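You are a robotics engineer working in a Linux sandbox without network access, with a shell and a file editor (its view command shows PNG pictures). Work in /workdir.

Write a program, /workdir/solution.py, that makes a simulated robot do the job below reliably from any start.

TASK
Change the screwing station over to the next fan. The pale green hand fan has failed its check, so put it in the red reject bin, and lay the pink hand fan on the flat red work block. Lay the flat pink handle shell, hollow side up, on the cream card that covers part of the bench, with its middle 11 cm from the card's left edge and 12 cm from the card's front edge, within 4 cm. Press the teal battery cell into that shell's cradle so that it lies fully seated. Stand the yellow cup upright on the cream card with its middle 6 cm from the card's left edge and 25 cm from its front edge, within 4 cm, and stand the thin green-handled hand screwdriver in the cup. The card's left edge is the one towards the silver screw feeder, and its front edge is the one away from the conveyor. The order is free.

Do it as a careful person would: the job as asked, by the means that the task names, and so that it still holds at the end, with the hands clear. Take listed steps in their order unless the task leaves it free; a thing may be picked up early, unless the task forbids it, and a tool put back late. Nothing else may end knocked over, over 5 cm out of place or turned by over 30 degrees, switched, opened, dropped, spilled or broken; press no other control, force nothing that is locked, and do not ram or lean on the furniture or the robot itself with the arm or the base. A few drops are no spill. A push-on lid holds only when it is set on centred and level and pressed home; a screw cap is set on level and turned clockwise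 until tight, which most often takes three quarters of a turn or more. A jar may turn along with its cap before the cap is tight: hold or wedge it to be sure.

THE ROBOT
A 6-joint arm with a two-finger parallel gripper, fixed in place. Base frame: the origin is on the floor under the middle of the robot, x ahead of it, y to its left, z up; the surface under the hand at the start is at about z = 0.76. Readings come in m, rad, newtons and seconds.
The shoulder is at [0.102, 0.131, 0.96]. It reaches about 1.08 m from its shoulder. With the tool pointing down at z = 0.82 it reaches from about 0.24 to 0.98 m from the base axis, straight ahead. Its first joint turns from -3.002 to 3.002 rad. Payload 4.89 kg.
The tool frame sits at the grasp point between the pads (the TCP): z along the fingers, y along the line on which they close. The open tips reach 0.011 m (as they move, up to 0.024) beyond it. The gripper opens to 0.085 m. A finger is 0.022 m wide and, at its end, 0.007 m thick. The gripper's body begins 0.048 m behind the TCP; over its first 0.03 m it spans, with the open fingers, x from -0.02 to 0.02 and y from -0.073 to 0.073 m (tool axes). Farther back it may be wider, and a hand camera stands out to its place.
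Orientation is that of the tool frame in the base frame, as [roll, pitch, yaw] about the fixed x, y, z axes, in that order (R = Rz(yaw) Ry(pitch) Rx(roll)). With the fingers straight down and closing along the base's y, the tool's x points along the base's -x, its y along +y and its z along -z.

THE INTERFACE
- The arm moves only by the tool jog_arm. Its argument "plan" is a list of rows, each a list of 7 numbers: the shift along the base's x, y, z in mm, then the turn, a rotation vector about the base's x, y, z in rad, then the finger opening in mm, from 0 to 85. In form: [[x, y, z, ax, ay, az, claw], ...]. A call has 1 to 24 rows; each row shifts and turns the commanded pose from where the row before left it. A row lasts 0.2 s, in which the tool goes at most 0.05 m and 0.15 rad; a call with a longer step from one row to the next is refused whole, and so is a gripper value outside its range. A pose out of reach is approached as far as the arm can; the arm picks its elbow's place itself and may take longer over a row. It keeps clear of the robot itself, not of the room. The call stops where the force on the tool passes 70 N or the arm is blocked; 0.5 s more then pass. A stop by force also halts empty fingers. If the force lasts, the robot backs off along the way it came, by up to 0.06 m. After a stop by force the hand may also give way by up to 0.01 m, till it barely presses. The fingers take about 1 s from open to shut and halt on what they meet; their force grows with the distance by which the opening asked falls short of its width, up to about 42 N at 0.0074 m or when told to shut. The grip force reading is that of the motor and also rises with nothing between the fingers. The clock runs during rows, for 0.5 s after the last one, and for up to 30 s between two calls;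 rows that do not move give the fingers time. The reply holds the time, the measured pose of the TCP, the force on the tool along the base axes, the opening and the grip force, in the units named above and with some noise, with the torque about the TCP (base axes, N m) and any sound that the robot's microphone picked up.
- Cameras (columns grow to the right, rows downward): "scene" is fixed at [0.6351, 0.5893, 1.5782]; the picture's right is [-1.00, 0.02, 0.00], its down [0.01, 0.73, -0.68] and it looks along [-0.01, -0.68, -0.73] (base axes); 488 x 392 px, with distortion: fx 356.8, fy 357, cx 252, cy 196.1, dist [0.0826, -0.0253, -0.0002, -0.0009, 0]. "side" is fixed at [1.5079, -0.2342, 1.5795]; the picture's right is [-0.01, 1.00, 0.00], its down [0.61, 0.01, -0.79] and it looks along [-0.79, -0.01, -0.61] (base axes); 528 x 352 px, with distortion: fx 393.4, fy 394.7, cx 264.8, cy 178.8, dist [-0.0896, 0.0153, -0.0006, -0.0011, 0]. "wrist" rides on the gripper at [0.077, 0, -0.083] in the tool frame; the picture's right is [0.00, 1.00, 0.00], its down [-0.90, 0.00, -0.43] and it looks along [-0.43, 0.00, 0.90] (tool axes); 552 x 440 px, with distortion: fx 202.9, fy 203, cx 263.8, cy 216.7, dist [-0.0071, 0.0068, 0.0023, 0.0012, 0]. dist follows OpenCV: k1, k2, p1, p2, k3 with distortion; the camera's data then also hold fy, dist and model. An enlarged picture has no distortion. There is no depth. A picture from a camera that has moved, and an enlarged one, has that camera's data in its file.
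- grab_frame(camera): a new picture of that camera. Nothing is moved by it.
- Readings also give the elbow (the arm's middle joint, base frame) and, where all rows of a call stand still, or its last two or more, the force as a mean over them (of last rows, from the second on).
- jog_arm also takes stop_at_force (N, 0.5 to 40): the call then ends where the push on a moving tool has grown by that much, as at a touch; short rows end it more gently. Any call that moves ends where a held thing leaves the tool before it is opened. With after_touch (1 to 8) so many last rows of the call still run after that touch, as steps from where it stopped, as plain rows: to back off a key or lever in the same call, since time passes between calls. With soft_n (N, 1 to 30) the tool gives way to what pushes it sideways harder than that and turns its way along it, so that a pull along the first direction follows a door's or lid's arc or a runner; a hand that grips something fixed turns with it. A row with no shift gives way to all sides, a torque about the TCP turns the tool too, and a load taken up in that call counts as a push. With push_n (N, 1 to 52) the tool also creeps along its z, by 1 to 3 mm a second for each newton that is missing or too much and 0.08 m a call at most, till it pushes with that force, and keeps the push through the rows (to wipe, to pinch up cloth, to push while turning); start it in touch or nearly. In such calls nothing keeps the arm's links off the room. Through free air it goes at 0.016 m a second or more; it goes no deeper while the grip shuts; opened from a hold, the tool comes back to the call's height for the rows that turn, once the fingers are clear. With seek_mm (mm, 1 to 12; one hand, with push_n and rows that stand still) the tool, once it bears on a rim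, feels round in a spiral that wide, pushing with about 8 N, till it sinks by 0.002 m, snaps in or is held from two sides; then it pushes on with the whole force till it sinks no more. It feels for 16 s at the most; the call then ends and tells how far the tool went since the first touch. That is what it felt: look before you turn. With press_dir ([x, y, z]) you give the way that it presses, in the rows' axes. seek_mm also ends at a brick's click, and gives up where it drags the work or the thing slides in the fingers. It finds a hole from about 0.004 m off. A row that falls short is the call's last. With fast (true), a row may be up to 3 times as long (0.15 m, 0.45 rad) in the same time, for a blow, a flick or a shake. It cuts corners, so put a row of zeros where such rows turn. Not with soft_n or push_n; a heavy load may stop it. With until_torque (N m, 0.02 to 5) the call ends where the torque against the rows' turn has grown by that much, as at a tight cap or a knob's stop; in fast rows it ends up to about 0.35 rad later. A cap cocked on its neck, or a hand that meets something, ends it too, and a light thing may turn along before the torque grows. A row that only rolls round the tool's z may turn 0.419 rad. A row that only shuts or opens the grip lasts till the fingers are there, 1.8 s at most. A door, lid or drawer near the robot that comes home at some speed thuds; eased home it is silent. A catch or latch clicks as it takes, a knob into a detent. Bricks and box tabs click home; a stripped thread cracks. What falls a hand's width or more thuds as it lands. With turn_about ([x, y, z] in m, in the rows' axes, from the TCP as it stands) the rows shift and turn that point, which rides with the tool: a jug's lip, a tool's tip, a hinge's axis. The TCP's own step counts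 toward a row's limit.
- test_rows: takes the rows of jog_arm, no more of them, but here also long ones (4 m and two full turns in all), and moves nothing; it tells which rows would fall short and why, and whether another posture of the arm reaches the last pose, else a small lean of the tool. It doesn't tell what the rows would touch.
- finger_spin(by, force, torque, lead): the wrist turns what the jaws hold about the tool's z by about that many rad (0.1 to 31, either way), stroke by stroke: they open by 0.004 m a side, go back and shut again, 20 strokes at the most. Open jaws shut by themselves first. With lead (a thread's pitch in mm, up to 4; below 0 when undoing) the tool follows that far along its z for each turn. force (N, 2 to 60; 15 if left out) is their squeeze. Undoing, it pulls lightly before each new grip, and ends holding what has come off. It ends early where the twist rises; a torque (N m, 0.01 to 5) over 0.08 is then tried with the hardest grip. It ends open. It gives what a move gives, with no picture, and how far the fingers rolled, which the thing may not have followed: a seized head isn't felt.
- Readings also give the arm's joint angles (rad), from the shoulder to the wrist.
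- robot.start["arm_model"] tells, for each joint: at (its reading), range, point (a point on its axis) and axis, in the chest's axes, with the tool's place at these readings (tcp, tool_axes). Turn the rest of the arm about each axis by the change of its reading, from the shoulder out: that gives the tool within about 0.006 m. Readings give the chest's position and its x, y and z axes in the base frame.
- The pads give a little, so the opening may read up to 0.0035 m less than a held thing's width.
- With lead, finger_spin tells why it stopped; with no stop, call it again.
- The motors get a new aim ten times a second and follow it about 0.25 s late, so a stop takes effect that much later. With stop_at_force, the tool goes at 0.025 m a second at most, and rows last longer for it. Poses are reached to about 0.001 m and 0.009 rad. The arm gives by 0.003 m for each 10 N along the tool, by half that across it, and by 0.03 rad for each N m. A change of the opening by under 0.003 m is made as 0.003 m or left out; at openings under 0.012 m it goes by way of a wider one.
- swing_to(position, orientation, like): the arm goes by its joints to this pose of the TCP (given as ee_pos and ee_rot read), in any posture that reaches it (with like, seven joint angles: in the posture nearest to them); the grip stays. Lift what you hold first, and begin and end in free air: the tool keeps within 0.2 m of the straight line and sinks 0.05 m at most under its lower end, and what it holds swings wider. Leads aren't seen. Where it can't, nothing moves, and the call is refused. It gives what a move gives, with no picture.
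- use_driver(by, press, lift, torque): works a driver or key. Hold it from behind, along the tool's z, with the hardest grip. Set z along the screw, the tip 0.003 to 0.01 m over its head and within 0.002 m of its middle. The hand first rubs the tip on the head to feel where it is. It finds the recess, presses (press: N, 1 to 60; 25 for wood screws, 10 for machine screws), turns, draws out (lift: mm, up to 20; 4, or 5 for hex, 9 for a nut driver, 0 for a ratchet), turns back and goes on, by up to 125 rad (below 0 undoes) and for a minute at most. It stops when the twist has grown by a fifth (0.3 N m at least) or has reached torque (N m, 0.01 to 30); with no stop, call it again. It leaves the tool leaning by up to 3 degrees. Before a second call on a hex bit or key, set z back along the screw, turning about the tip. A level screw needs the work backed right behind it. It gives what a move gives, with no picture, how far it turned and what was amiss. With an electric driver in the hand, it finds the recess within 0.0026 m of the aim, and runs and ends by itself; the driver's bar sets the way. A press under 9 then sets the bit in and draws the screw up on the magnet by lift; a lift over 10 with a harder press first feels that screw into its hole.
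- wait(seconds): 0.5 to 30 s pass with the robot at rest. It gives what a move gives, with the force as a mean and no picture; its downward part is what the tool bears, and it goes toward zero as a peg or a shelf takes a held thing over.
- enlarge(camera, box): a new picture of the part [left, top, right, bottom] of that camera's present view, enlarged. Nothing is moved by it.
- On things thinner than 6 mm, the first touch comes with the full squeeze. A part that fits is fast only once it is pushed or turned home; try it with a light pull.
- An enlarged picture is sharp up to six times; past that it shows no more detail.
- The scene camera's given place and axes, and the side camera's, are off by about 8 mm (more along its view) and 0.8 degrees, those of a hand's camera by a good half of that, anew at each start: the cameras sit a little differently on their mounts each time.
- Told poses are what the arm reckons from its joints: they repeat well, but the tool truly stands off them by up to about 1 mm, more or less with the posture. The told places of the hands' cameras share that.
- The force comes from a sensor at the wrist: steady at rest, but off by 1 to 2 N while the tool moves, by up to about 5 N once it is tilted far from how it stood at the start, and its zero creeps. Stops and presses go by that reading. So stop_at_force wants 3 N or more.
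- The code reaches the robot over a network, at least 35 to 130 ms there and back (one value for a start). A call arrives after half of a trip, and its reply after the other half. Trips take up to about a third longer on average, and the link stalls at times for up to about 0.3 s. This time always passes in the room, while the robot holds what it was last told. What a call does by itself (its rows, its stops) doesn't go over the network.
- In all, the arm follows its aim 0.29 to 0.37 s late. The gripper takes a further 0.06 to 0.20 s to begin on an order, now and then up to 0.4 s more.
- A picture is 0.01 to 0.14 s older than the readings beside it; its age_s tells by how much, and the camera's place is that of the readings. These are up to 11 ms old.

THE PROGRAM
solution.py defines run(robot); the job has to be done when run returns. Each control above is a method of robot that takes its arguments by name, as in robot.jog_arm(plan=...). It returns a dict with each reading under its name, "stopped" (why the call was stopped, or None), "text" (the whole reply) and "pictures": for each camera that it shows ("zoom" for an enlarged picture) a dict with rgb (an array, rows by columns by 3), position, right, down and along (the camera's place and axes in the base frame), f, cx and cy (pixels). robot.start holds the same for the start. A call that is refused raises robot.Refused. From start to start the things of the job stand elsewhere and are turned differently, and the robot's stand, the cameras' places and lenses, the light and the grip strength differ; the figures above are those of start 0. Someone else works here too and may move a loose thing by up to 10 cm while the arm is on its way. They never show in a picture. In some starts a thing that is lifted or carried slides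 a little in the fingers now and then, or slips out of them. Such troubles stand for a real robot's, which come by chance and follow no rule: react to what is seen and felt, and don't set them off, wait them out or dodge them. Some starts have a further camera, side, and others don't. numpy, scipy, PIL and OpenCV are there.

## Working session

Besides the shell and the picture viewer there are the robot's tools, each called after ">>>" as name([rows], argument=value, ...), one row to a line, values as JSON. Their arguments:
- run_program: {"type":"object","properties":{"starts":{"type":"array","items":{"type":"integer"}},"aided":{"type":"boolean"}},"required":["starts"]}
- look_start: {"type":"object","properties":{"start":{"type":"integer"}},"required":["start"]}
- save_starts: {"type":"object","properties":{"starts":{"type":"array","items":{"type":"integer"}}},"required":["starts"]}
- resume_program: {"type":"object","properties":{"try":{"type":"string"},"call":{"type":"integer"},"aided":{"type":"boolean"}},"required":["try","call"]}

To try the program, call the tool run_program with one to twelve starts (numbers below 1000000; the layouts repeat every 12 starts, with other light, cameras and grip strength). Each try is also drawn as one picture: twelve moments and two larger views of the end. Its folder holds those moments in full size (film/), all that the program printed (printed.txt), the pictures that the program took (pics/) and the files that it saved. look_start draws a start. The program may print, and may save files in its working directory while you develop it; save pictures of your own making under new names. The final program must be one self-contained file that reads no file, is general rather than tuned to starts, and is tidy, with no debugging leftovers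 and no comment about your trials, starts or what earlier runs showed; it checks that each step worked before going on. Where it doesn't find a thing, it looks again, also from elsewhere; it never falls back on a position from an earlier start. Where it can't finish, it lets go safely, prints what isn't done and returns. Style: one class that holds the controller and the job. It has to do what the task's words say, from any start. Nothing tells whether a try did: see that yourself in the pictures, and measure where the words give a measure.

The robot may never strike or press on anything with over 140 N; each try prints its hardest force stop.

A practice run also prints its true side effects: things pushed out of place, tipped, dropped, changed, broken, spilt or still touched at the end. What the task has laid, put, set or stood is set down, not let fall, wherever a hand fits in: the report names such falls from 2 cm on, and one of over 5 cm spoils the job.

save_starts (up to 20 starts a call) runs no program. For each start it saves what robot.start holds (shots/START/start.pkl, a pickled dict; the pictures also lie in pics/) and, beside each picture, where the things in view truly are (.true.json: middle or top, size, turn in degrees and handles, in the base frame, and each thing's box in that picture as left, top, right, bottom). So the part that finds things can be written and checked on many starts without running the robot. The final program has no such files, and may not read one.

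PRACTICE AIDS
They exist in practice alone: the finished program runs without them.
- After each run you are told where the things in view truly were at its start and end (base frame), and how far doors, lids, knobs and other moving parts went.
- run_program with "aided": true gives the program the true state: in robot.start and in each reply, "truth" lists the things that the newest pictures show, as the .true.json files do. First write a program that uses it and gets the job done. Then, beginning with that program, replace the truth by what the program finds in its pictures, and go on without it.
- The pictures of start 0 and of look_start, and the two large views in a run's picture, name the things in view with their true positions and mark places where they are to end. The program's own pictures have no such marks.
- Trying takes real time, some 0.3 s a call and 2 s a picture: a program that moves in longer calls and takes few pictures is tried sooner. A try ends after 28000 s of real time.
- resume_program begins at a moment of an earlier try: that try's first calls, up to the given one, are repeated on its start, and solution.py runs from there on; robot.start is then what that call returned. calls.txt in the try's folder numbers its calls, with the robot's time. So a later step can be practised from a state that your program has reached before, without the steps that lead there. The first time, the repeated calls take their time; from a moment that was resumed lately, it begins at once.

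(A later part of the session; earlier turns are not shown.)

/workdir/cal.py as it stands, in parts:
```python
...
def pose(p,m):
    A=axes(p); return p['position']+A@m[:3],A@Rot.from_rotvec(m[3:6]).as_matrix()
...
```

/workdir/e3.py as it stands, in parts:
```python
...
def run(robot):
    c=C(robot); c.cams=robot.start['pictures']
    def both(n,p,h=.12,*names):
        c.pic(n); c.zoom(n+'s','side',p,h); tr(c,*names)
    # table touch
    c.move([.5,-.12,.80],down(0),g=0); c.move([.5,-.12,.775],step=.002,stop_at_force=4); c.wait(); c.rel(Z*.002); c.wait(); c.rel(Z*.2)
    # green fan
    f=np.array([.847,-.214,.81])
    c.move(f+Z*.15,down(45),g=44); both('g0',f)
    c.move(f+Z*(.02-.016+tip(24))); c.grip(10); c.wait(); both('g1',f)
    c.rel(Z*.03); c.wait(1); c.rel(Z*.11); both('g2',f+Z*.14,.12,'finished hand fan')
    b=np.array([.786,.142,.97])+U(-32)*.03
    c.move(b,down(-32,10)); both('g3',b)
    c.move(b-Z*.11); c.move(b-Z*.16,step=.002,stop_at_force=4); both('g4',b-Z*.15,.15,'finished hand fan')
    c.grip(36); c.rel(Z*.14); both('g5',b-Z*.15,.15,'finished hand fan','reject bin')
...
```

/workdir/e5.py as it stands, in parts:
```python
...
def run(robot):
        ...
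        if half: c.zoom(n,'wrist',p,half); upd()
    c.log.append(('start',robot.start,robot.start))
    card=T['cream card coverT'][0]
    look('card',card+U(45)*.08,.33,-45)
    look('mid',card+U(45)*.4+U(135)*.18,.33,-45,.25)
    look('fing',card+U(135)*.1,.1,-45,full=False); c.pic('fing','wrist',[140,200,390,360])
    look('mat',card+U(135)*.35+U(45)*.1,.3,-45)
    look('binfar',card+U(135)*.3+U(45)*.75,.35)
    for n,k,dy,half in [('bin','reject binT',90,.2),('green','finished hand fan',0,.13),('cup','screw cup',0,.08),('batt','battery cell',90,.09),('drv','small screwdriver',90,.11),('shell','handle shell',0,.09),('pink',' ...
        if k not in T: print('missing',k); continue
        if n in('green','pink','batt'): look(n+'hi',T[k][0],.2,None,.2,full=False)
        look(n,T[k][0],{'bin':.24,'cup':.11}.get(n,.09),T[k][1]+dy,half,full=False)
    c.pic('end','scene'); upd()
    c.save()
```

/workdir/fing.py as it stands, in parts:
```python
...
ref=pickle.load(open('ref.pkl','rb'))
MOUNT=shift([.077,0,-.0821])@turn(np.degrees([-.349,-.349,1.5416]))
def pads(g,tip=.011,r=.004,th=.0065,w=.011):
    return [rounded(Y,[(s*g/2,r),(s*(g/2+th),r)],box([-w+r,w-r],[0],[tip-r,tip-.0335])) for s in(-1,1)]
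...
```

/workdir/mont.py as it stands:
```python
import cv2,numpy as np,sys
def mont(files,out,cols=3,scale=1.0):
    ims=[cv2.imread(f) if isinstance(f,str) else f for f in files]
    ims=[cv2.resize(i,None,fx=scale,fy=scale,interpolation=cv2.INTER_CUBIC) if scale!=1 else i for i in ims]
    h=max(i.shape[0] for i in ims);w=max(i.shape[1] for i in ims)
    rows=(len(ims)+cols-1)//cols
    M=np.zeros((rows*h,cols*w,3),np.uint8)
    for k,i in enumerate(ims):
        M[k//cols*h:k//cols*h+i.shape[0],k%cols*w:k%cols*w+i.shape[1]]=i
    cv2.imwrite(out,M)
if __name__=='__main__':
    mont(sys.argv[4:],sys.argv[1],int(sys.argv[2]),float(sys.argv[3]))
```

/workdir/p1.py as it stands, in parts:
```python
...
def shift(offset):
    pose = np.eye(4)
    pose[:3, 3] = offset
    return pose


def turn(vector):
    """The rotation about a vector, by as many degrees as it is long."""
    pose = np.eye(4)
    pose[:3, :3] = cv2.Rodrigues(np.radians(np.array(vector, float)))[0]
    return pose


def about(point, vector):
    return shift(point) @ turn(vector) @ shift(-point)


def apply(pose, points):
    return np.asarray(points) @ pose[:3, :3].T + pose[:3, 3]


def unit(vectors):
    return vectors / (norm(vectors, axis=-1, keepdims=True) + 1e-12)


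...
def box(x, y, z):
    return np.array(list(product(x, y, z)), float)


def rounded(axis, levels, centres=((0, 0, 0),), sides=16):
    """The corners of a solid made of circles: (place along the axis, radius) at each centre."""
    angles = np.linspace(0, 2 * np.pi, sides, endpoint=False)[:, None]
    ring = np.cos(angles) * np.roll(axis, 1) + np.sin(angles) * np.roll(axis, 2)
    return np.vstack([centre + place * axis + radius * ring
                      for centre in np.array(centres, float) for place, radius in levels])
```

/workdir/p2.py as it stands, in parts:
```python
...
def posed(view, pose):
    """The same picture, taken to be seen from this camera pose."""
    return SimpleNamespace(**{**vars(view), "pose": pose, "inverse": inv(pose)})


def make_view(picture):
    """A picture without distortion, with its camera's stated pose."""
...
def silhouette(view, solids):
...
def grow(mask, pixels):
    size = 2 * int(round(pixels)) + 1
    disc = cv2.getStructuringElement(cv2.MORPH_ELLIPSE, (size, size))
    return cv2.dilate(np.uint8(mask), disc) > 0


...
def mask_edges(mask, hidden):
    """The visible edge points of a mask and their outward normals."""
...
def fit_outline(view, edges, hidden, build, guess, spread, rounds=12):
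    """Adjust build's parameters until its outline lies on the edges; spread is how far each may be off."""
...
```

View /workdir/v/a.png

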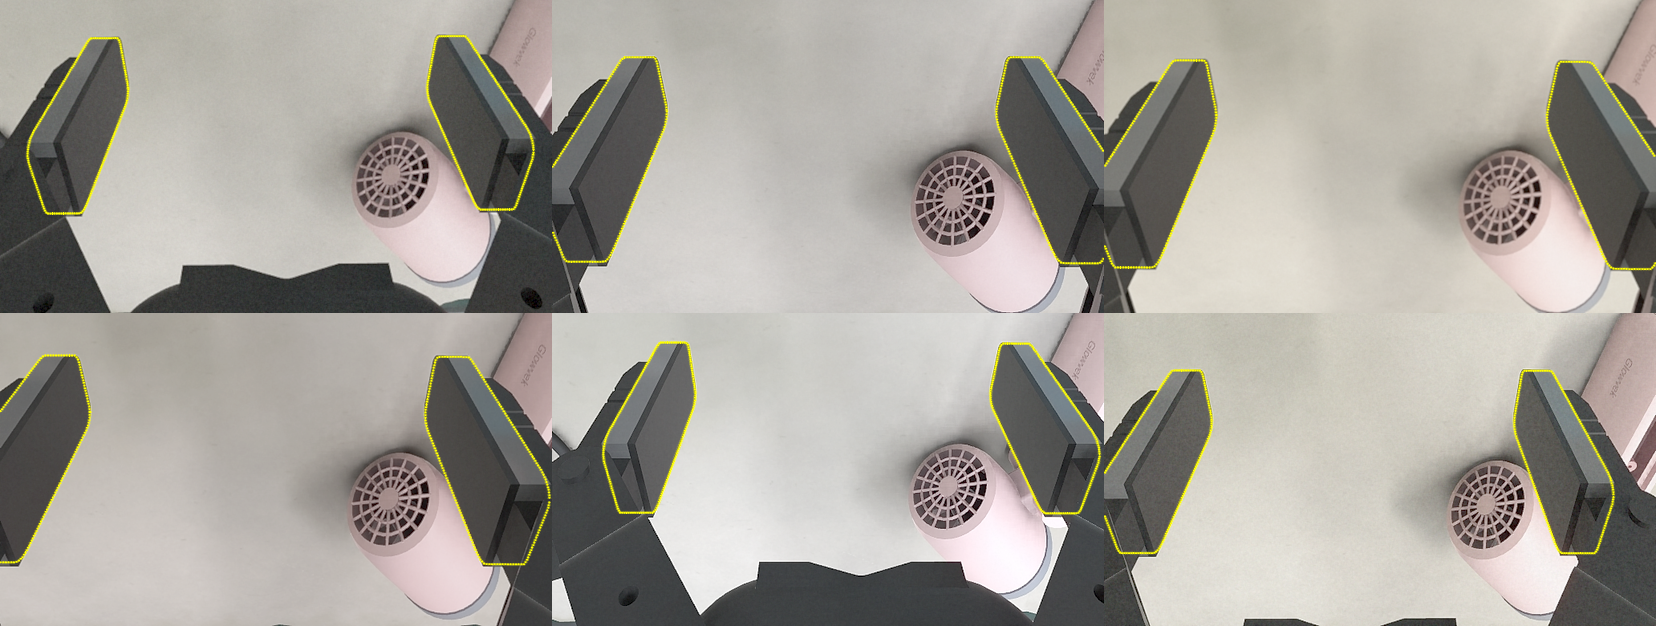

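```bash
cd /workdir; cat > fing2.py <<'E'
from fing import *
D=[]
for d in sorted(ref):
    L={n:(o,s) for n,o,s in pickle.load(open(d+'/log.pkl','rb'))}
    v=make_view(L['fing'][0]['pictures']['zoom']); g=L['fing'][1]['grip_width']
    m=ref[d][2]
    v=posed(v,np.eye(4)); gray=cv2.GaussianBlur(v.rgb.mean(2),(0,0),.7); dark=gray<.58*np.median(gray)
    cam=lambda x: MOUNT@shift(x[:3])@turn(x[3:])
    x=fit_outline(v,mask_edges(dark,v.hidden),v.hidden,lambda x:[apply(inv(cam(x)),p) for p in pads(g)],np.r_[m[:3],np.degrees(m[3:])],[.005]*3+[.03]*3,20)
    D.append((d,v,dark,g,cam(x)))
rays=[[],[]]
for d,v,dark,g,C in D:
    sub=dark[375:,100:470]; lab,n=ndimage.label(sub)
    if lab[-1,150:230].max()==0: continue
    r,c=np.nonzero(lab==lab[-1,150:230].max())
    if r.min()>55: continue
    top=r<r.min()+7
    for k,s in enumerate((-1,1)):
        i=np.argmax(np.where(top,s*c-r,-1e9)); px=np.array([c[i]+100+.7*s,r[i]+375-.7])
        rays[k].append((C[:3,3],unit(C[:3,:3]@np.r_[(px-v.centre)/v.f,1])))
for R in rays:
    M=[np.eye(3)-np.outer(u,u) for o,u in R]; P=np.linalg.solve(sum(M),sum(m@o for m,(o,u) in zip(M,R)))
    print(P,[round(norm(m@(P-o))*1000,2) for m,(o,u) in zip(M,R)])
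    print(np.round([ (o+u*(-.0505-o[2])/u[2])*1000 for o,u in R],1).T)
E
python3 fing2.py
```

```text
[ 0.08166358  0.00068251 -0.08759953] [np.float64(2.74), np.float64(6.71), np.float64(0.45), np.float64(3.1), np.float64(4.86), np.float64(3.25), np.float64(0.67)]
[[ 15.5  15.9  17.4  16.2  15.8  15.7  15.9]
 [-14.4 -29.9  27.4 -13.9 -13.6 -13.8 -14. ]
 [-50.5 -50.5 -50.5 -50.5 -50.5 -50.5 -50.5]]
[ 0.06444046  0.00375936 -0.07786056] [np.float64(1.71), np.float64(4.71), np.float64(3.83), np.float64(2.29), np.float64(2.59), np.float64(1.1), np.float64(1.21)]
[[ 15.7  15.   17.4  16.1  15.9  15.7  16.1]
 [ 14.1  14.   27.6  14.1  14.5  14.5  14. ]
 [-50.5 -50.5 -50.5 -50.5 -50.5 -50.5 -50.5]]
```

```bash
cd /workdir; cat > fing3.py <<'E'
from fing import *
for d in sorted(ref):
    L={n:(o,s) for n,o,s in pickle.load(open(d+'/log.pkl','rb'))}
    v=make_view(L['fing'][0]['pictures']['zoom']); g=L['fing'][1]['grip_width']
    m=ref[d][2]
    v=posed(v,np.eye(4)); gray=cv2.GaussianBlur(v.rgb.mean(2),(0,0),.7); dark=gray<.58*np.median(gray)
    cam=lambda x: MOUNT@shift(x[:3])@turn(x[3:])
    S=pads(g)+[box([-.0158,.0158],[s*.007,s*.0141],[-.054,-.0505]) for s in(-1,1)]
    E=mask_edges(dark,v.hidden)
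    x=np.zeros(6)
    for i in range(2):
        x=fit_outline(v,E,v.hidden,lambda x:[apply(inv(cam(x)),p) for p in S],x,[.005]*3+[.4]*3,20)
    print(d,np.round(x[:3]*1000,1),np.round(m[3:]*1000,1),np.round(np.radians(x)[3:]*1000,1))
    ref[d]=(*ref[d][:3],x)
pickle.dump(ref,open('ref.pkl','wb'))
E
python3 fing3.py
```

```text
runs/006_start0 [-1.9 -1.3 -6.8] [1.4 8.2 5.3] [0.4 5.8 3.5]
runs/006_start25 [-1.3 -3.9  4.6] [-4.6 -6.4  2.2] [ 0.4 -1.2  0.7]
runs/006_start26 [-1.2 -4.6  5.1] [ 4.   2.  -3.7] [ 2.7  0.3 -3. ]
runs/006_start27 [4.  0.1 6.9] [-5.6 -0.5 -2.9] [ 2.2  0.7 -1.8]
runs/006_start28 [-4.8 -0.2 -8. ] [-0.9  5.2 -3.2] [-2.6 -1.7  0. ]
runs/006_start29 [ 3.4 -5.7 -5.8] [ 6.7  1.4 -0.6] [4.7 6.  0.1]
runs/006_start30 [0.5 0.  5.6] [-0.4  0.6  5.9] [-0.1  1.4  3.5]
runs/006_start31 [ 2.7  2.  -0.4] [1.  6.3 4.7] [-1.7 11.3  1.5]
runs/006_start32 [ 0.1 -2.9 -3.2] [ 0.8 -4.3  0.1] [-1.3 -3.  -1.1]
runs/006_start33 [ 3.3  0.7 -2.5] [  7.9 -10.1   4.9] [ 2.  -2.9  2.3]
runs/006_start34 [ 1.8  2.1 -2. ] [-2.6  3.1 -7.1] [-4.5  7.7 -9.3]
runs/006_start35 [-0.2  1.8 -1.2] [ 8.7 -2.9 -1.2] [ 2.4 -1.9 -0.4]
```

```bash
cd /workdir; cat > p1b.py <<'E'

# ---------------------------------------------------------------- the hand

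OPEN = 0.085
CAMERA = shift([0.077, 0, -0.0821]) @ turn(-25.5 * Y) @ turn(90 * Z)


def pointing_down(yaw, pitch=0.0):
    """The tool with its camera on the side away from yaw and its fingers leaning towards yaw."""
    return turn(yaw * Z) @ turn((180 - pitch) * Y)


def tip_length(opening):
    """How far the finger tips reach beyond the tool's origin."""
    return np.sqrt(0.0571 ** 2 - (opening / 2 - 0.006) ** 2) - 0.033


def pads(opening):
    tip, inner = tip_length(opening), opening / 2
    centres = box([-0.007, 0.007], [0], [tip - 0.004, tip - 0.0335])
    pad = rounded(Y, [(inner, 0.004), (inner + 0.0065, 0.004)], centres, sides=12)
    return [pad, pad * [1, -1, 1]]


def hand_solids(opening):
    """Pads, finger links, palm, wrist, camera and the box opposite it, in the tool's frame."""
    tip, inner = tip_length(opening), opening / 2
    knuckle = (0, 0.058 + 0.08 * opening, -0.066 - 0.29 * opening)
    finger = [box([-0.0075, 0.0075], [inner + 0.006, inner + 0.0135], [tip - 0.045, tip - 0.005]),
              rounded(X, [(-0.0135, 0.006), (0.0135, 0.006)],
                      [knuckle, (0, inner + 0.027, tip - 0.051), (0, inner + 0.01, tip - 0.04)], 8),
              rounded(X, [(-0.0195, 0.006), (0.0195, 0.006)],
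                      [(0, 0.0127, -0.08), (0, inner + 0.007, tip - 0.045)], 8)]
    camera = [(x, y, z) for y in (-0.013, 0.013) for x, z in
              [(0.035, -0.13), (0.099, -0.108), (0.089, -0.085), (0.066, -0.095)]]
    return [*pads(opening), *finger, *(part * [1, -1, 1] for part in finger),
            np.vstack([box([-0.016, 0.016], [-0.02, 0.02], [-0.0505]),
                       box([-0.02, 0.02], [-0.042, 0.042], [-0.085, -0.105])]),
            rounded(Z, [(-0.105, 0.038), (-0.24, 0.05)], sides=12),
            box([-0.055, -0.032], [-0.02, 0.02], [-0.123, -0.085]), np.array(camera)]


# ---------------------------------------------------------------- the things
# Each has its origin under its middle, on the surface that it rests on.

FAN_HINGE = np.array([0.048, 0, 0.02])


def fan_solids(fold):
    """A fan on the narrow side of its handle, with its head towards x."""
    handle = rounded(Z, [(0, 0.012), (0.04, 0.012)], [(-0.0445, 0, 0), (0.0455, 0, 0)])
    head = rounded(Y, [(-0.031, 0.027), (0.031, 0.029)], [(0.089, 0, 0.02)])
    return [handle, apply(about(FAN_HINGE, -fold * Z), head)]


def shell_solids():
    body = rounded(Z, [(0, 0.003), (0.012, 0.005)], box([-0.0545, 0.044], [-0.015, 0.015], [0]), 8)
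    lug = rounded(Y, [(0.009, 0.007), (0.0185, 0.007)], [(0.0525, 0, 0.007)], 8)
    return [body, lug, lug * [1, -1, 1]]


def battery_solids():
    return [rounded(X, [(-0.0325, 0.009), (0.0325, 0.009)], [0.009 * Z])]


def cup_solids():
    return [rounded(Z, [(0, 0.029), (0.1, 0.0365)], sides=24)]


def screwdriver_solids():
    return [rounded(X, [(-0.0775, 0.005), (-0.031, 0.005)], [0.0045 * Z], 12),
            rounded(X, [(-0.031, 0.0015), (0.0775, 0.0015)], [0.0045 * Z], 6)]


def bin_solids():
    """Two sides, the back, the low front and the floor."""
    length, width = [-0.1175, 0.1175], [-0.074, 0.074]
    side = box(length, [0.069, 0.074], [0, 0.125])
    return [side, side * [1, -1, 1], box([-0.1175, -0.104], width, [0, 0.125]),
            box([0.111, 0.1175], width, [0, 0.062]), box(length, width, [0, 0.004])]


def block_solids():
    return [box([-0.066, 0.066], [-0.0745, 0.0745], [0, 0.03])]

E
cat > data.py <<'E'
import pickle,glob,numpy as np
NAMES={'finished hand fan':('green fan',0),'screwless hand fan':('pink fan',0),'handle shell':('shell',0),'battery cell':('battery',90),'screw cup':('cup',0),'small screwdriver':('screwdriver',90),'reject binT':('bin',-90),'red work blockT':('block',3),'cream card coverT':('card',0),'electric screwdriver':('electric driver',180),'screw feeder':('feeder',0)}
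def truths(things,T=None):
    T={} if T is None else T
    for t in things or []:
        k=t['name']+('T' if 'top' in t else '')
        if k in NAMES:
            p=np.array(t.get('centre',t.get('top')))
            if k=='finished hand fan' and p[1]<-.7: continue
            T[NAMES[k][0]]=(p,t['yaw']+NAMES[k][1])
    return T
def load(d):
    L=pickle.load(open(d+'/log.pkl','rb')); T={}
    for n,o,s in L: truths(o.get('truth'),T)
    c=T['card'][0]
    T['feeder']=(c+[.35,.201,.076],135); T['electric driver']=(c+[-.073,.19,.019],50)
    return {n:(o,s) for n,o,s in L},T
E
cat > col.py <<'E'
exec(open('p1.py').read()+open('p1b.py').read()+open('p2.py').read())
from data import *
from mont import mont
ref=pickle.load(open('ref.pkl','rb'))
S={'green fan':[apply(shift(.03*Z),s) for s in fan_solids(0)],'pink fan':[apply(about(np.array([-.0565,0,0]),-3.6*Y),s) for s in fan_solids(40)],'shell':shell_solids(),'battery':battery_solids(),'cup':cup_solids(),'screwdriver':screwdriver_solids()[:1],'bin':bin_solids(),'block':block_solids(),'electric driver':[box([-.09,.07],[-.01,.01],[.01,.03])],'feeder':[box([-.08,.08],[-.05,.05],[0,.09])]}
acc={k:[] for k in [*S,'rest']}
for d in sorted(ref):
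    L,T=load(d); x=ref[d][3]
    card=np.median(L['fing'][0]['pictures']['zoom']['rgb'][:150].reshape(-1,3),0); 
    print(d,card,np.round(np.log(card/card[1]),3),end=' ')
    per={k:[] for k in acc}
    for n,(o,s) in L.items():
        if n in('start','end','fing'): continue
        v=make_view(list(o['pictures'].values())[0]); tool=v.pose@inv(CAMERA); v=posed(v,v.pose@shift(x[:3])@turn(x[3:]))
        hid=grow(silhouette(v,[apply(tool,h) for h in hand_solids(.085)]),3)
        rgb=cv2.GaussianBlur(np.float32(v.rgb),(0,0),1)*card[1]/card
        F=np.dstack([np.log((rgb[...,0]+4)/(rgb[...,1]+4)),np.log((rgb[...,2]+4)/(rgb[...,1]+4)),rgb.max(2)])
        M={k:silhouette(v,[apply(shift([*T[k][0][:2],.76])@turn(T[k][1]*Z),q) for q in S[k]]) for k in S}
        allm=sum(np.int32(grow(m,3)) for m in M.values())
        for k in S: per[k].append(F[~grow(~M[k],2)&~hid&((allm==1)|(k=='green fan'))])
        per['rest'].append(F[(allm==0)&~hid][::5])
    for k in acc: acc[k].append(np.vstack(per[k]))
    print({k[:6]:np.round(np.median(acc[k][-1],0)[:2],2).tolist() for k in('green fan','shell','battery','screwdriver','electric driver')} if 0 else ' '.join('%s %.2f %.2f'%(k[:4],*np.median(acc[k][-1],0)[:2]) for k in('green fan','shell','battery','screwdriver','electric driver')))
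acc={k:np.vstack(v) for k,v in acc.items()}
def hist(F,r):
    H=np.histogram2d(F[:,1],F[:,0],300,[[-r,r]]*2)[0][::-1]; H=np.log1p(H/H.max()*300); im=cv2.applyColorMap(np.uint8(255*H/H.max()),cv2.COLORMAP_INFERNO)
    for g in np.arange(-r,r,r/5 if r<1 else .5): q=int(round((g+r)/2/r*300)); im[q,::3]=im[::3,q]=(255,255,255) if abs(g)<1e-6 else (90,90,90)
    return im
ims=[]
for k,r in [(k,.5) for k in('green fan','pink fan','shell','feeder','block','rest')]+[(k,2) for k in('battery','screwdriver','electric driver','cup','bin','block','rest')]:
    im=hist(acc[k],r); cv2.putText(im,'%s %s'%(k,r),(4,15),0,.5,(0,255,0)); ims.append(im)
im=hist(acc['rest'][acc['rest'][:,2]>110],.5); ims.append(im)
mont(ims,'v/a.png',5)
E
python3 col.py
```

```text
runs/006_start0 [152. 149. 139.] [ 0.02   0.    -0.069] gree -0.21 -0.03 shel 0.15 0.08 batt -1.25 0.04 scre -0.99 -0.23 elec -1.19 0.23
runs/006_start25 [154. 151. 145.] [ 0.02   0.    -0.041] gree -0.21 -0.04 shel 0.15 0.07 batt -1.34 0.03 scre -1.02 -0.24 elec -1.24 0.23
runs/006_start26 [174. 167. 151.] [ 0.041  0.    -0.101] gree -0.21 -0.04 shel 0.14 0.07 batt -1.41 0.03 scre -1.06 -0.25 elec -1.29 0.23
runs/006_start27 [144. 137. 130.] [ 0.05   0.    -0.052] gree -0.22 -0.04 shel 0.15 0.07 batt -1.42 0.03 scre -1.06 -0.25 elec -1.34 0.23
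runs/006_start28 [183. 182. 178.] [ 0.005  0.    -0.022] gree -0.21 -0.04 shel 0.15 0.07 batt -1.28 0.03 scre -0.98 -0.23 elec -1.18 0.23
runs/006_start29 [184. 179. 164.] [ 0.028  0.    -0.088] gree -0.20 -0.03 shel 0.14 0.07 batt -1.43 0.04 scre -1.05 -0.23 elec -1.22 0.23
runs/006_start30 [182. 180. 174.] [ 0.011  0.    -0.034] gree -0.20 -0.03 shel 0.15 0.07 batt -1.31 0.03 scre -0.99 -0.23 elec -1.19 0.23
runs/006_start31 [162. 153. 139.] [ 0.057  0.    -0.096] gree -0.21 -0.04 shel 0.15 0.07 batt -1.31 0.03 scre -0.99 -0.24 elec -1.20 0.23
runs/006_start32 [150. 153. 143.] [-0.02   0.    -0.068] gree -0.22 -0.03 shel 0.15 0.08 batt -1.34 0.04 scre -0.98 -0.23 elec -1.21 0.24
runs/006_start33 [155. 144. 130.] [ 0.074  0.    -0.102] gree -0.21 -0.03 shel 0.13 0.08 batt -1.17 0.04 scre -0.85 -0.21 elec -1.15 0.24
runs/006_start34 [203. 202. 200.] [ 0.005  0.    -0.01 ] gree -0.19 -0.03 shel 0.13 0.07 batt -1.22 0.04 scre -0.87 -0.20 elec -1.22 0.23
runs/006_start35 [201. 205. 208.] [-0.02   0.     0.015] gree -0.19 -0.03 shel 0.10 0.06 batt -1.38 0.03 scre -1.03 -0.23 elec -1.30 0.22
```

View /workdir/v/a.png

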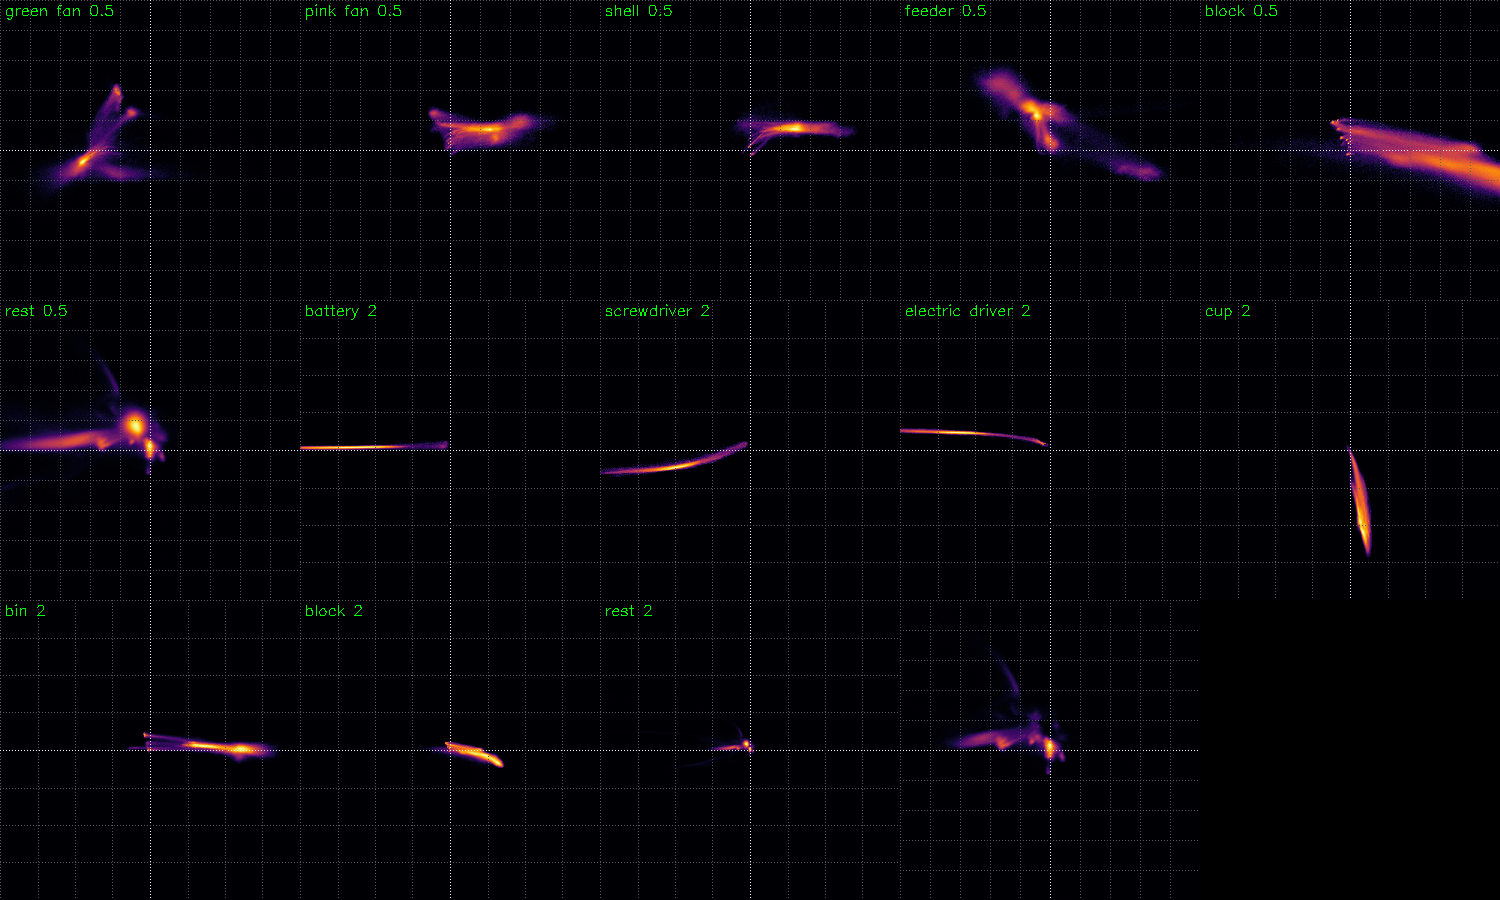

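```bash
cd /workdir && ls && cat p1.py p1b.py p2.py
```

```text
cal.py
col.py
data.py
devbase.py
e2.py
e3.py
e4.py
e5.py
fing.py
fing2.py
fing3.py
m0.npy
meas.py
mont.py
p1.py
p1b.py
p2.py
pics
ref.pkl
ref.py
runs
shots
show.py
solution.py
start0
v
vlog.py
vmulti.py
"""Change the screwing station over to the next fan.

Every thing is a few convex solids and a colour. It is found by fitting the
outline of those solids to the wrist camera's pictures, and the same solids
serve to choose grips and paths that keep clear of everything else.
Poses are 4 x 4 matrices, lengths are in m and angles in degrees.
"""
from functools import lru_cache
from itertools import product
from types import SimpleNamespace

import cv2
import numpy as np
from numpy.linalg import inv, norm
from scipy import ndimage
from scipy.spatial import ConvexHull, cKDTree
from scipy.spatial.transform import Rotation

X, Y, Z = np.eye(3)


# ---------------------------------------------------------------- geometry

def shift(offset):
    pose = np.eye(4)
    pose[:3, 3] = offset
    return pose


def turn(vector):
    """The rotation about a vector, by as many degrees as it is long."""
    pose = np.eye(4)
    pose[:3, :3] = cv2.Rodrigues(np.radians(np.array(vector, float)))[0]
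    return pose


def about(point, vector):
    return shift(point) @ turn(vector) @ shift(-point)


def apply(pose, points):
    return np.asarray(points) @ pose[:3, :3].T + pose[:3, 3]


def unit(vectors):
    return vectors / (norm(vectors, axis=-1, keepdims=True) + 1e-12)


def heading(vector):
    return np.degrees(np.arctan2(vector[1], vector[0]))


def angle_between(a, b):
    return np.degrees(np.arccos(np.clip(unit(a) @ unit(b), -1, 1)))


def box(x, y, z):
    return np.array(list(product(x, y, z)), float)


def rounded(axis, levels, centres=((0, 0, 0),), sides=16):
    """The corners of a solid made of circles: (place along the axis, radius) at each centre."""
    angles = np.linspace(0, 2 * np.pi, sides, endpoint=False)[:, None]
    ring = np.cos(angles) * np.roll(axis, 1) + np.sin(angles) * np.roll(axis, 2)
    return np.vstack([centre + place * axis + radius * ring
                      for centre in np.array(centres, float) for place, radius in levels])


# ---------------------------------------------------------------- the hand

OPEN = 0.085
CAMERA = shift([0.077, 0, -0.0821]) @ turn(-25.5 * Y) @ turn(90 * Z)


def pointing_down(yaw, pitch=0.0):
    """The tool with its camera on the side away from yaw and its fingers leaning towards yaw."""
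    return turn(yaw * Z) @ turn((180 - pitch) * Y)


def tip_length(opening):
    """How far the finger tips reach beyond the tool's origin."""
    return np.sqrt(0.0571 ** 2 - (opening / 2 - 0.006) ** 2) - 0.033


def pads(opening):
    tip, inner = tip_length(opening), opening / 2
    centres = box([-0.007, 0.007], [0], [tip - 0.004, tip - 0.0335])
    pad = rounded(Y, [(inner, 0.004), (inner + 0.0065, 0.004)], centres, sides=12)
    return [pad, pad * [1, -1, 1]]


def hand_solids(opening):
    """Pads, finger links, palm, wrist, camera and the box opposite it, in the tool's frame."""
    tip, inner = tip_length(opening), opening / 2
    knuckle = (0, 0.058 + 0.08 * opening, -0.066 - 0.29 * opening)
    finger = [box([-0.0075, 0.0075], [inner + 0.006, inner + 0.0135], [tip - 0.045, tip - 0.005]),
              rounded(X, [(-0.0135, 0.006), (0.0135, 0.006)],
                      [knuckle, (0, inner + 0.027, tip - 0.051), (0, inner + 0.01, tip - 0.04)], 8),
              rounded(X, [(-0.0195, 0.006), (0.0195, 0.006)],
                      [(0, 0.0127, -0.08), (0, inner + 0.007, tip - 0.045)], 8)]
    camera = [(x, y, z) for y in (-0.013, 0.013) for x, z in
              [(0.035, -0.13), (0.099, -0.108), (0.089, -0.085), (0.066, -0.095)]]
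    return [*pads(opening), *finger, *(part * [1, -1, 1] for part in finger),
            np.vstack([box([-0.016, 0.016], [-0.02, 0.02], [-0.0505]),
                       box([-0.02, 0.02], [-0.042, 0.042], [-0.085, -0.105])]),
            rounded(Z, [(-0.105, 0.038), (-0.24, 0.05)], sides=12),
            box([-0.055, -0.032], [-0.02, 0.02], [-0.123, -0.085]), np.array(camera)]


# ---------------------------------------------------------------- the things
# Each has its origin under its middle, on the surface that it rests on.

FAN_HINGE = np.array([0.048, 0, 0.02])


def fan_solids(fold):
    """A fan on the narrow side of its handle, with its head towards x."""
    handle = rounded(Z, [(0, 0.012), (0.04, 0.012)], [(-0.0445, 0, 0), (0.0455, 0, 0)])
    head = rounded(Y, [(-0.031, 0.027), (0.031, 0.029)], [(0.089, 0, 0.02)])
    return [handle, apply(about(FAN_HINGE, -fold * Z), head)]


def shell_solids():
    body = rounded(Z, [(0, 0.003), (0.012, 0.005)], box([-0.0545, 0.044], [-0.015, 0.015], [0]), 8)
    lug = rounded(Y, [(0.009, 0.007), (0.0185, 0.007)], [(0.0525, 0, 0.007)], 8)
    return [body, lug, lug * [1, -1, 1]]


def battery_solids():
    return [rounded(X, [(-0.0325, 0.009), (0.0325, 0.009)], [0.009 * Z])]


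def cup_solids():
    return [rounded(Z, [(0, 0.029), (0.1, 0.0365)], sides=24)]


def screwdriver_solids():
    return [rounded(X, [(-0.0775, 0.005), (-0.031, 0.005)], [0.0045 * Z], 12),
            rounded(X, [(-0.031, 0.0015), (0.0775, 0.0015)], [0.0045 * Z], 6)]


def bin_solids():
    """Two sides, the back, the low front and the floor."""
    length, width = [-0.1175, 0.1175], [-0.074, 0.074]
    side = box(length, [0.069, 0.074], [0, 0.125])
    return [side, side * [1, -1, 1], box([-0.1175, -0.104], width, [0, 0.125]),
            box([0.111, 0.1175], width, [0, 0.062]), box(length, width, [0, 0.004])]


def block_solids():
    return [box([-0.066, 0.066], [-0.0745, 0.0745], [0, 0.03])]


# ---------------------------------------------------------------- pictures

def project(view, points):
    local = apply(view.inverse, points)
    return view.centre + view.f * local[..., :2] / np.maximum(local[..., 2:], 0.004)


def on_plane(view, pixels, height):
    """Where the rays through these pixels meet a level plane."""
    flat = (np.asarray(pixels, float) - view.centre) / view.f
    rays = np.c_[flat, np.ones(len(flat))] @ view.pose[:3, :3].T
    eye = view.pose[:3, 3]
    return eye + rays * ((height - eye[2]) / np.minimum(rays[:, 2:], -0.05))


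def posed(view, pose):
    """The same picture, taken to be seen from this camera pose."""
    return SimpleNamespace(**{**vars(view), "pose": pose, "inverse": inv(pose)})


def make_view(picture):
    """A picture without distortion, with its camera's stated pose."""
    rgb = np.ascontiguousarray(picture["rgb"], np.uint8)
    f, cx, cy = picture["f"], picture["cx"], picture["cy"]
    if picture.get("dist") is not None:
        lens = np.array([[f, 0, cx], [0, picture.get("fy", f), cy], [0, 0, 1]])
        plain = np.array([[f, 0, cx], [0, f, cy], [0, 0, 1]])
        rgb = cv2.undistort(rgb, lens, np.array(picture["dist"], float), None, plain)
    pose = shift(picture["position"])
    axes = np.column_stack([picture["right"], picture["down"], picture["along"]])
    pose[:3, :3] = Rotation.from_matrix(axes).as_matrix()
    view = SimpleNamespace(rgb=rgb, f=f, centre=np.array([cx, cy]) - 0.5,
                           hidden=np.zeros(rgb.shape[:2], bool))
    return posed(view, pose)


def silhouette(view, solids):
    canvas = np.zeros(view.hidden.shape, np.uint8)
    for solid in solids:
        if apply(view.inverse, solid)[:, 2].max() > 0.02:
            corners = np.clip(project(view, solid), -8000, 8000)
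            cv2.fillConvexPoly(canvas, cv2.convexHull(np.int32(corners * 4)), 1, shift=2)
    return canvas > 0


def grow(mask, pixels):
    size = 2 * int(round(pixels)) + 1
    disc = cv2.getStructuringElement(cv2.MORPH_ELLIPSE, (size, size))
    return cv2.dilate(np.uint8(mask), disc) > 0


def sample(image, pixels, outside):
    return ndimage.map_coordinates(image, [pixels[..., 1], pixels[..., 0]], order=0, cval=outside)


def mask_edges(mask, hidden):
    """The visible edge points of a mask and their outward normals."""
    rows, columns = np.nonzero(mask & grow(~mask, 1) & ~grow(hidden, 2))
    soft = cv2.GaussianBlur(np.float32(mask), (0, 0), 1.5)
    slopes = [cv2.Sobel(soft, -1, 1, 0)[rows, columns], cv2.Sobel(soft, -1, 0, 1)[rows, columns]]
    normals = -unit(np.column_stack(slopes))
    return np.c_[columns, rows] + 0.5 * normals, normals


def outline(view, solids, hidden):
    """Points on the solids' visible outline: two corners, the share between them, the normal."""
    pixels = project(view, np.vstack(solids))
    bounds = np.cumsum([0] + [len(solid) for solid in solids])
    rings = [a + cv2.convexHull(np.float32(pixels[a:b]), returnPoints=False).ravel()
             for a, b in zip(bounds, bounds[1:])]
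    first, second = np.concatenate(rings), np.concatenate([np.roll(r, -1) for r in rings])
    sides = pixels[second] - pixels[first]
    normals = unit(sides[:, ::-1] * [1, -1])
    walked = np.r_[0, np.cumsum(norm(sides, axis=1))]
    steps = np.interp(np.linspace(0, walked[-1], 400, endpoint=False), walked, range(len(walked)))
    side, share = np.int64(steps), (steps % 1)[:, None]
    points = pixels[first[side]] + share * sides[side]
    beyond = points @ normals.T - (normals * pixels[first]).sum(1)
    starts = np.cumsum([0] + [len(ring) for ring in rings[:-1]])
    covered = np.maximum.reduceat(beyond, starts, axis=1).min(1) < -0.3
    keep = ~covered & (sample(np.uint8(hidden), points, 1) == 0)
    return first[side[keep]], second[side[keep]], share[keep], normals[side[keep]]


def fit_outline(view, edges, hidden, build, guess, spread, rounds=12):
    """Adjust build's parameters until its outline lies on the edges; spread is how far each may be off."""
    places, normals = edges
    guess, spread = np.array(guess, float), np.array(spread, float)
    values = guess.copy()
    tree = cKDTree(np.c_[places, 25 * normals])
    for tolerance in np.geomspace(25, 1, rounds):
        first, second, share, facing = outline(view, build(values), hidden)
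        if len(first) < 10:
            break
        trials = [values, *(values + np.diag(spread / 500))]
        corners = project(view, np.array([np.vstack(build(trial)) for trial in trials]))
        points = corners[:, first] * (1 - share) + corners[:, second] * share
        gap, nearest = tree.query(np.c_[points[0], 25 * facing])
        errors = ((points - places[nearest]) * facing).sum(2)
        weights = 1 / (1 + (errors[0] / tolerance) ** 2) / (1 + (gap / (6 + 3 * tolerance)) ** 4)
        slopes = (errors[1:] - errors[0]) * 500
        stiffness = 10 * tolerance ** 2
        values -= spread * np.linalg.solve(
            (slopes * weights) @ slopes.T + stiffness * np.eye(len(values)),
            (slopes * weights) @ errors[0] + stiffness * (values - guess) / spread)
    return values
```

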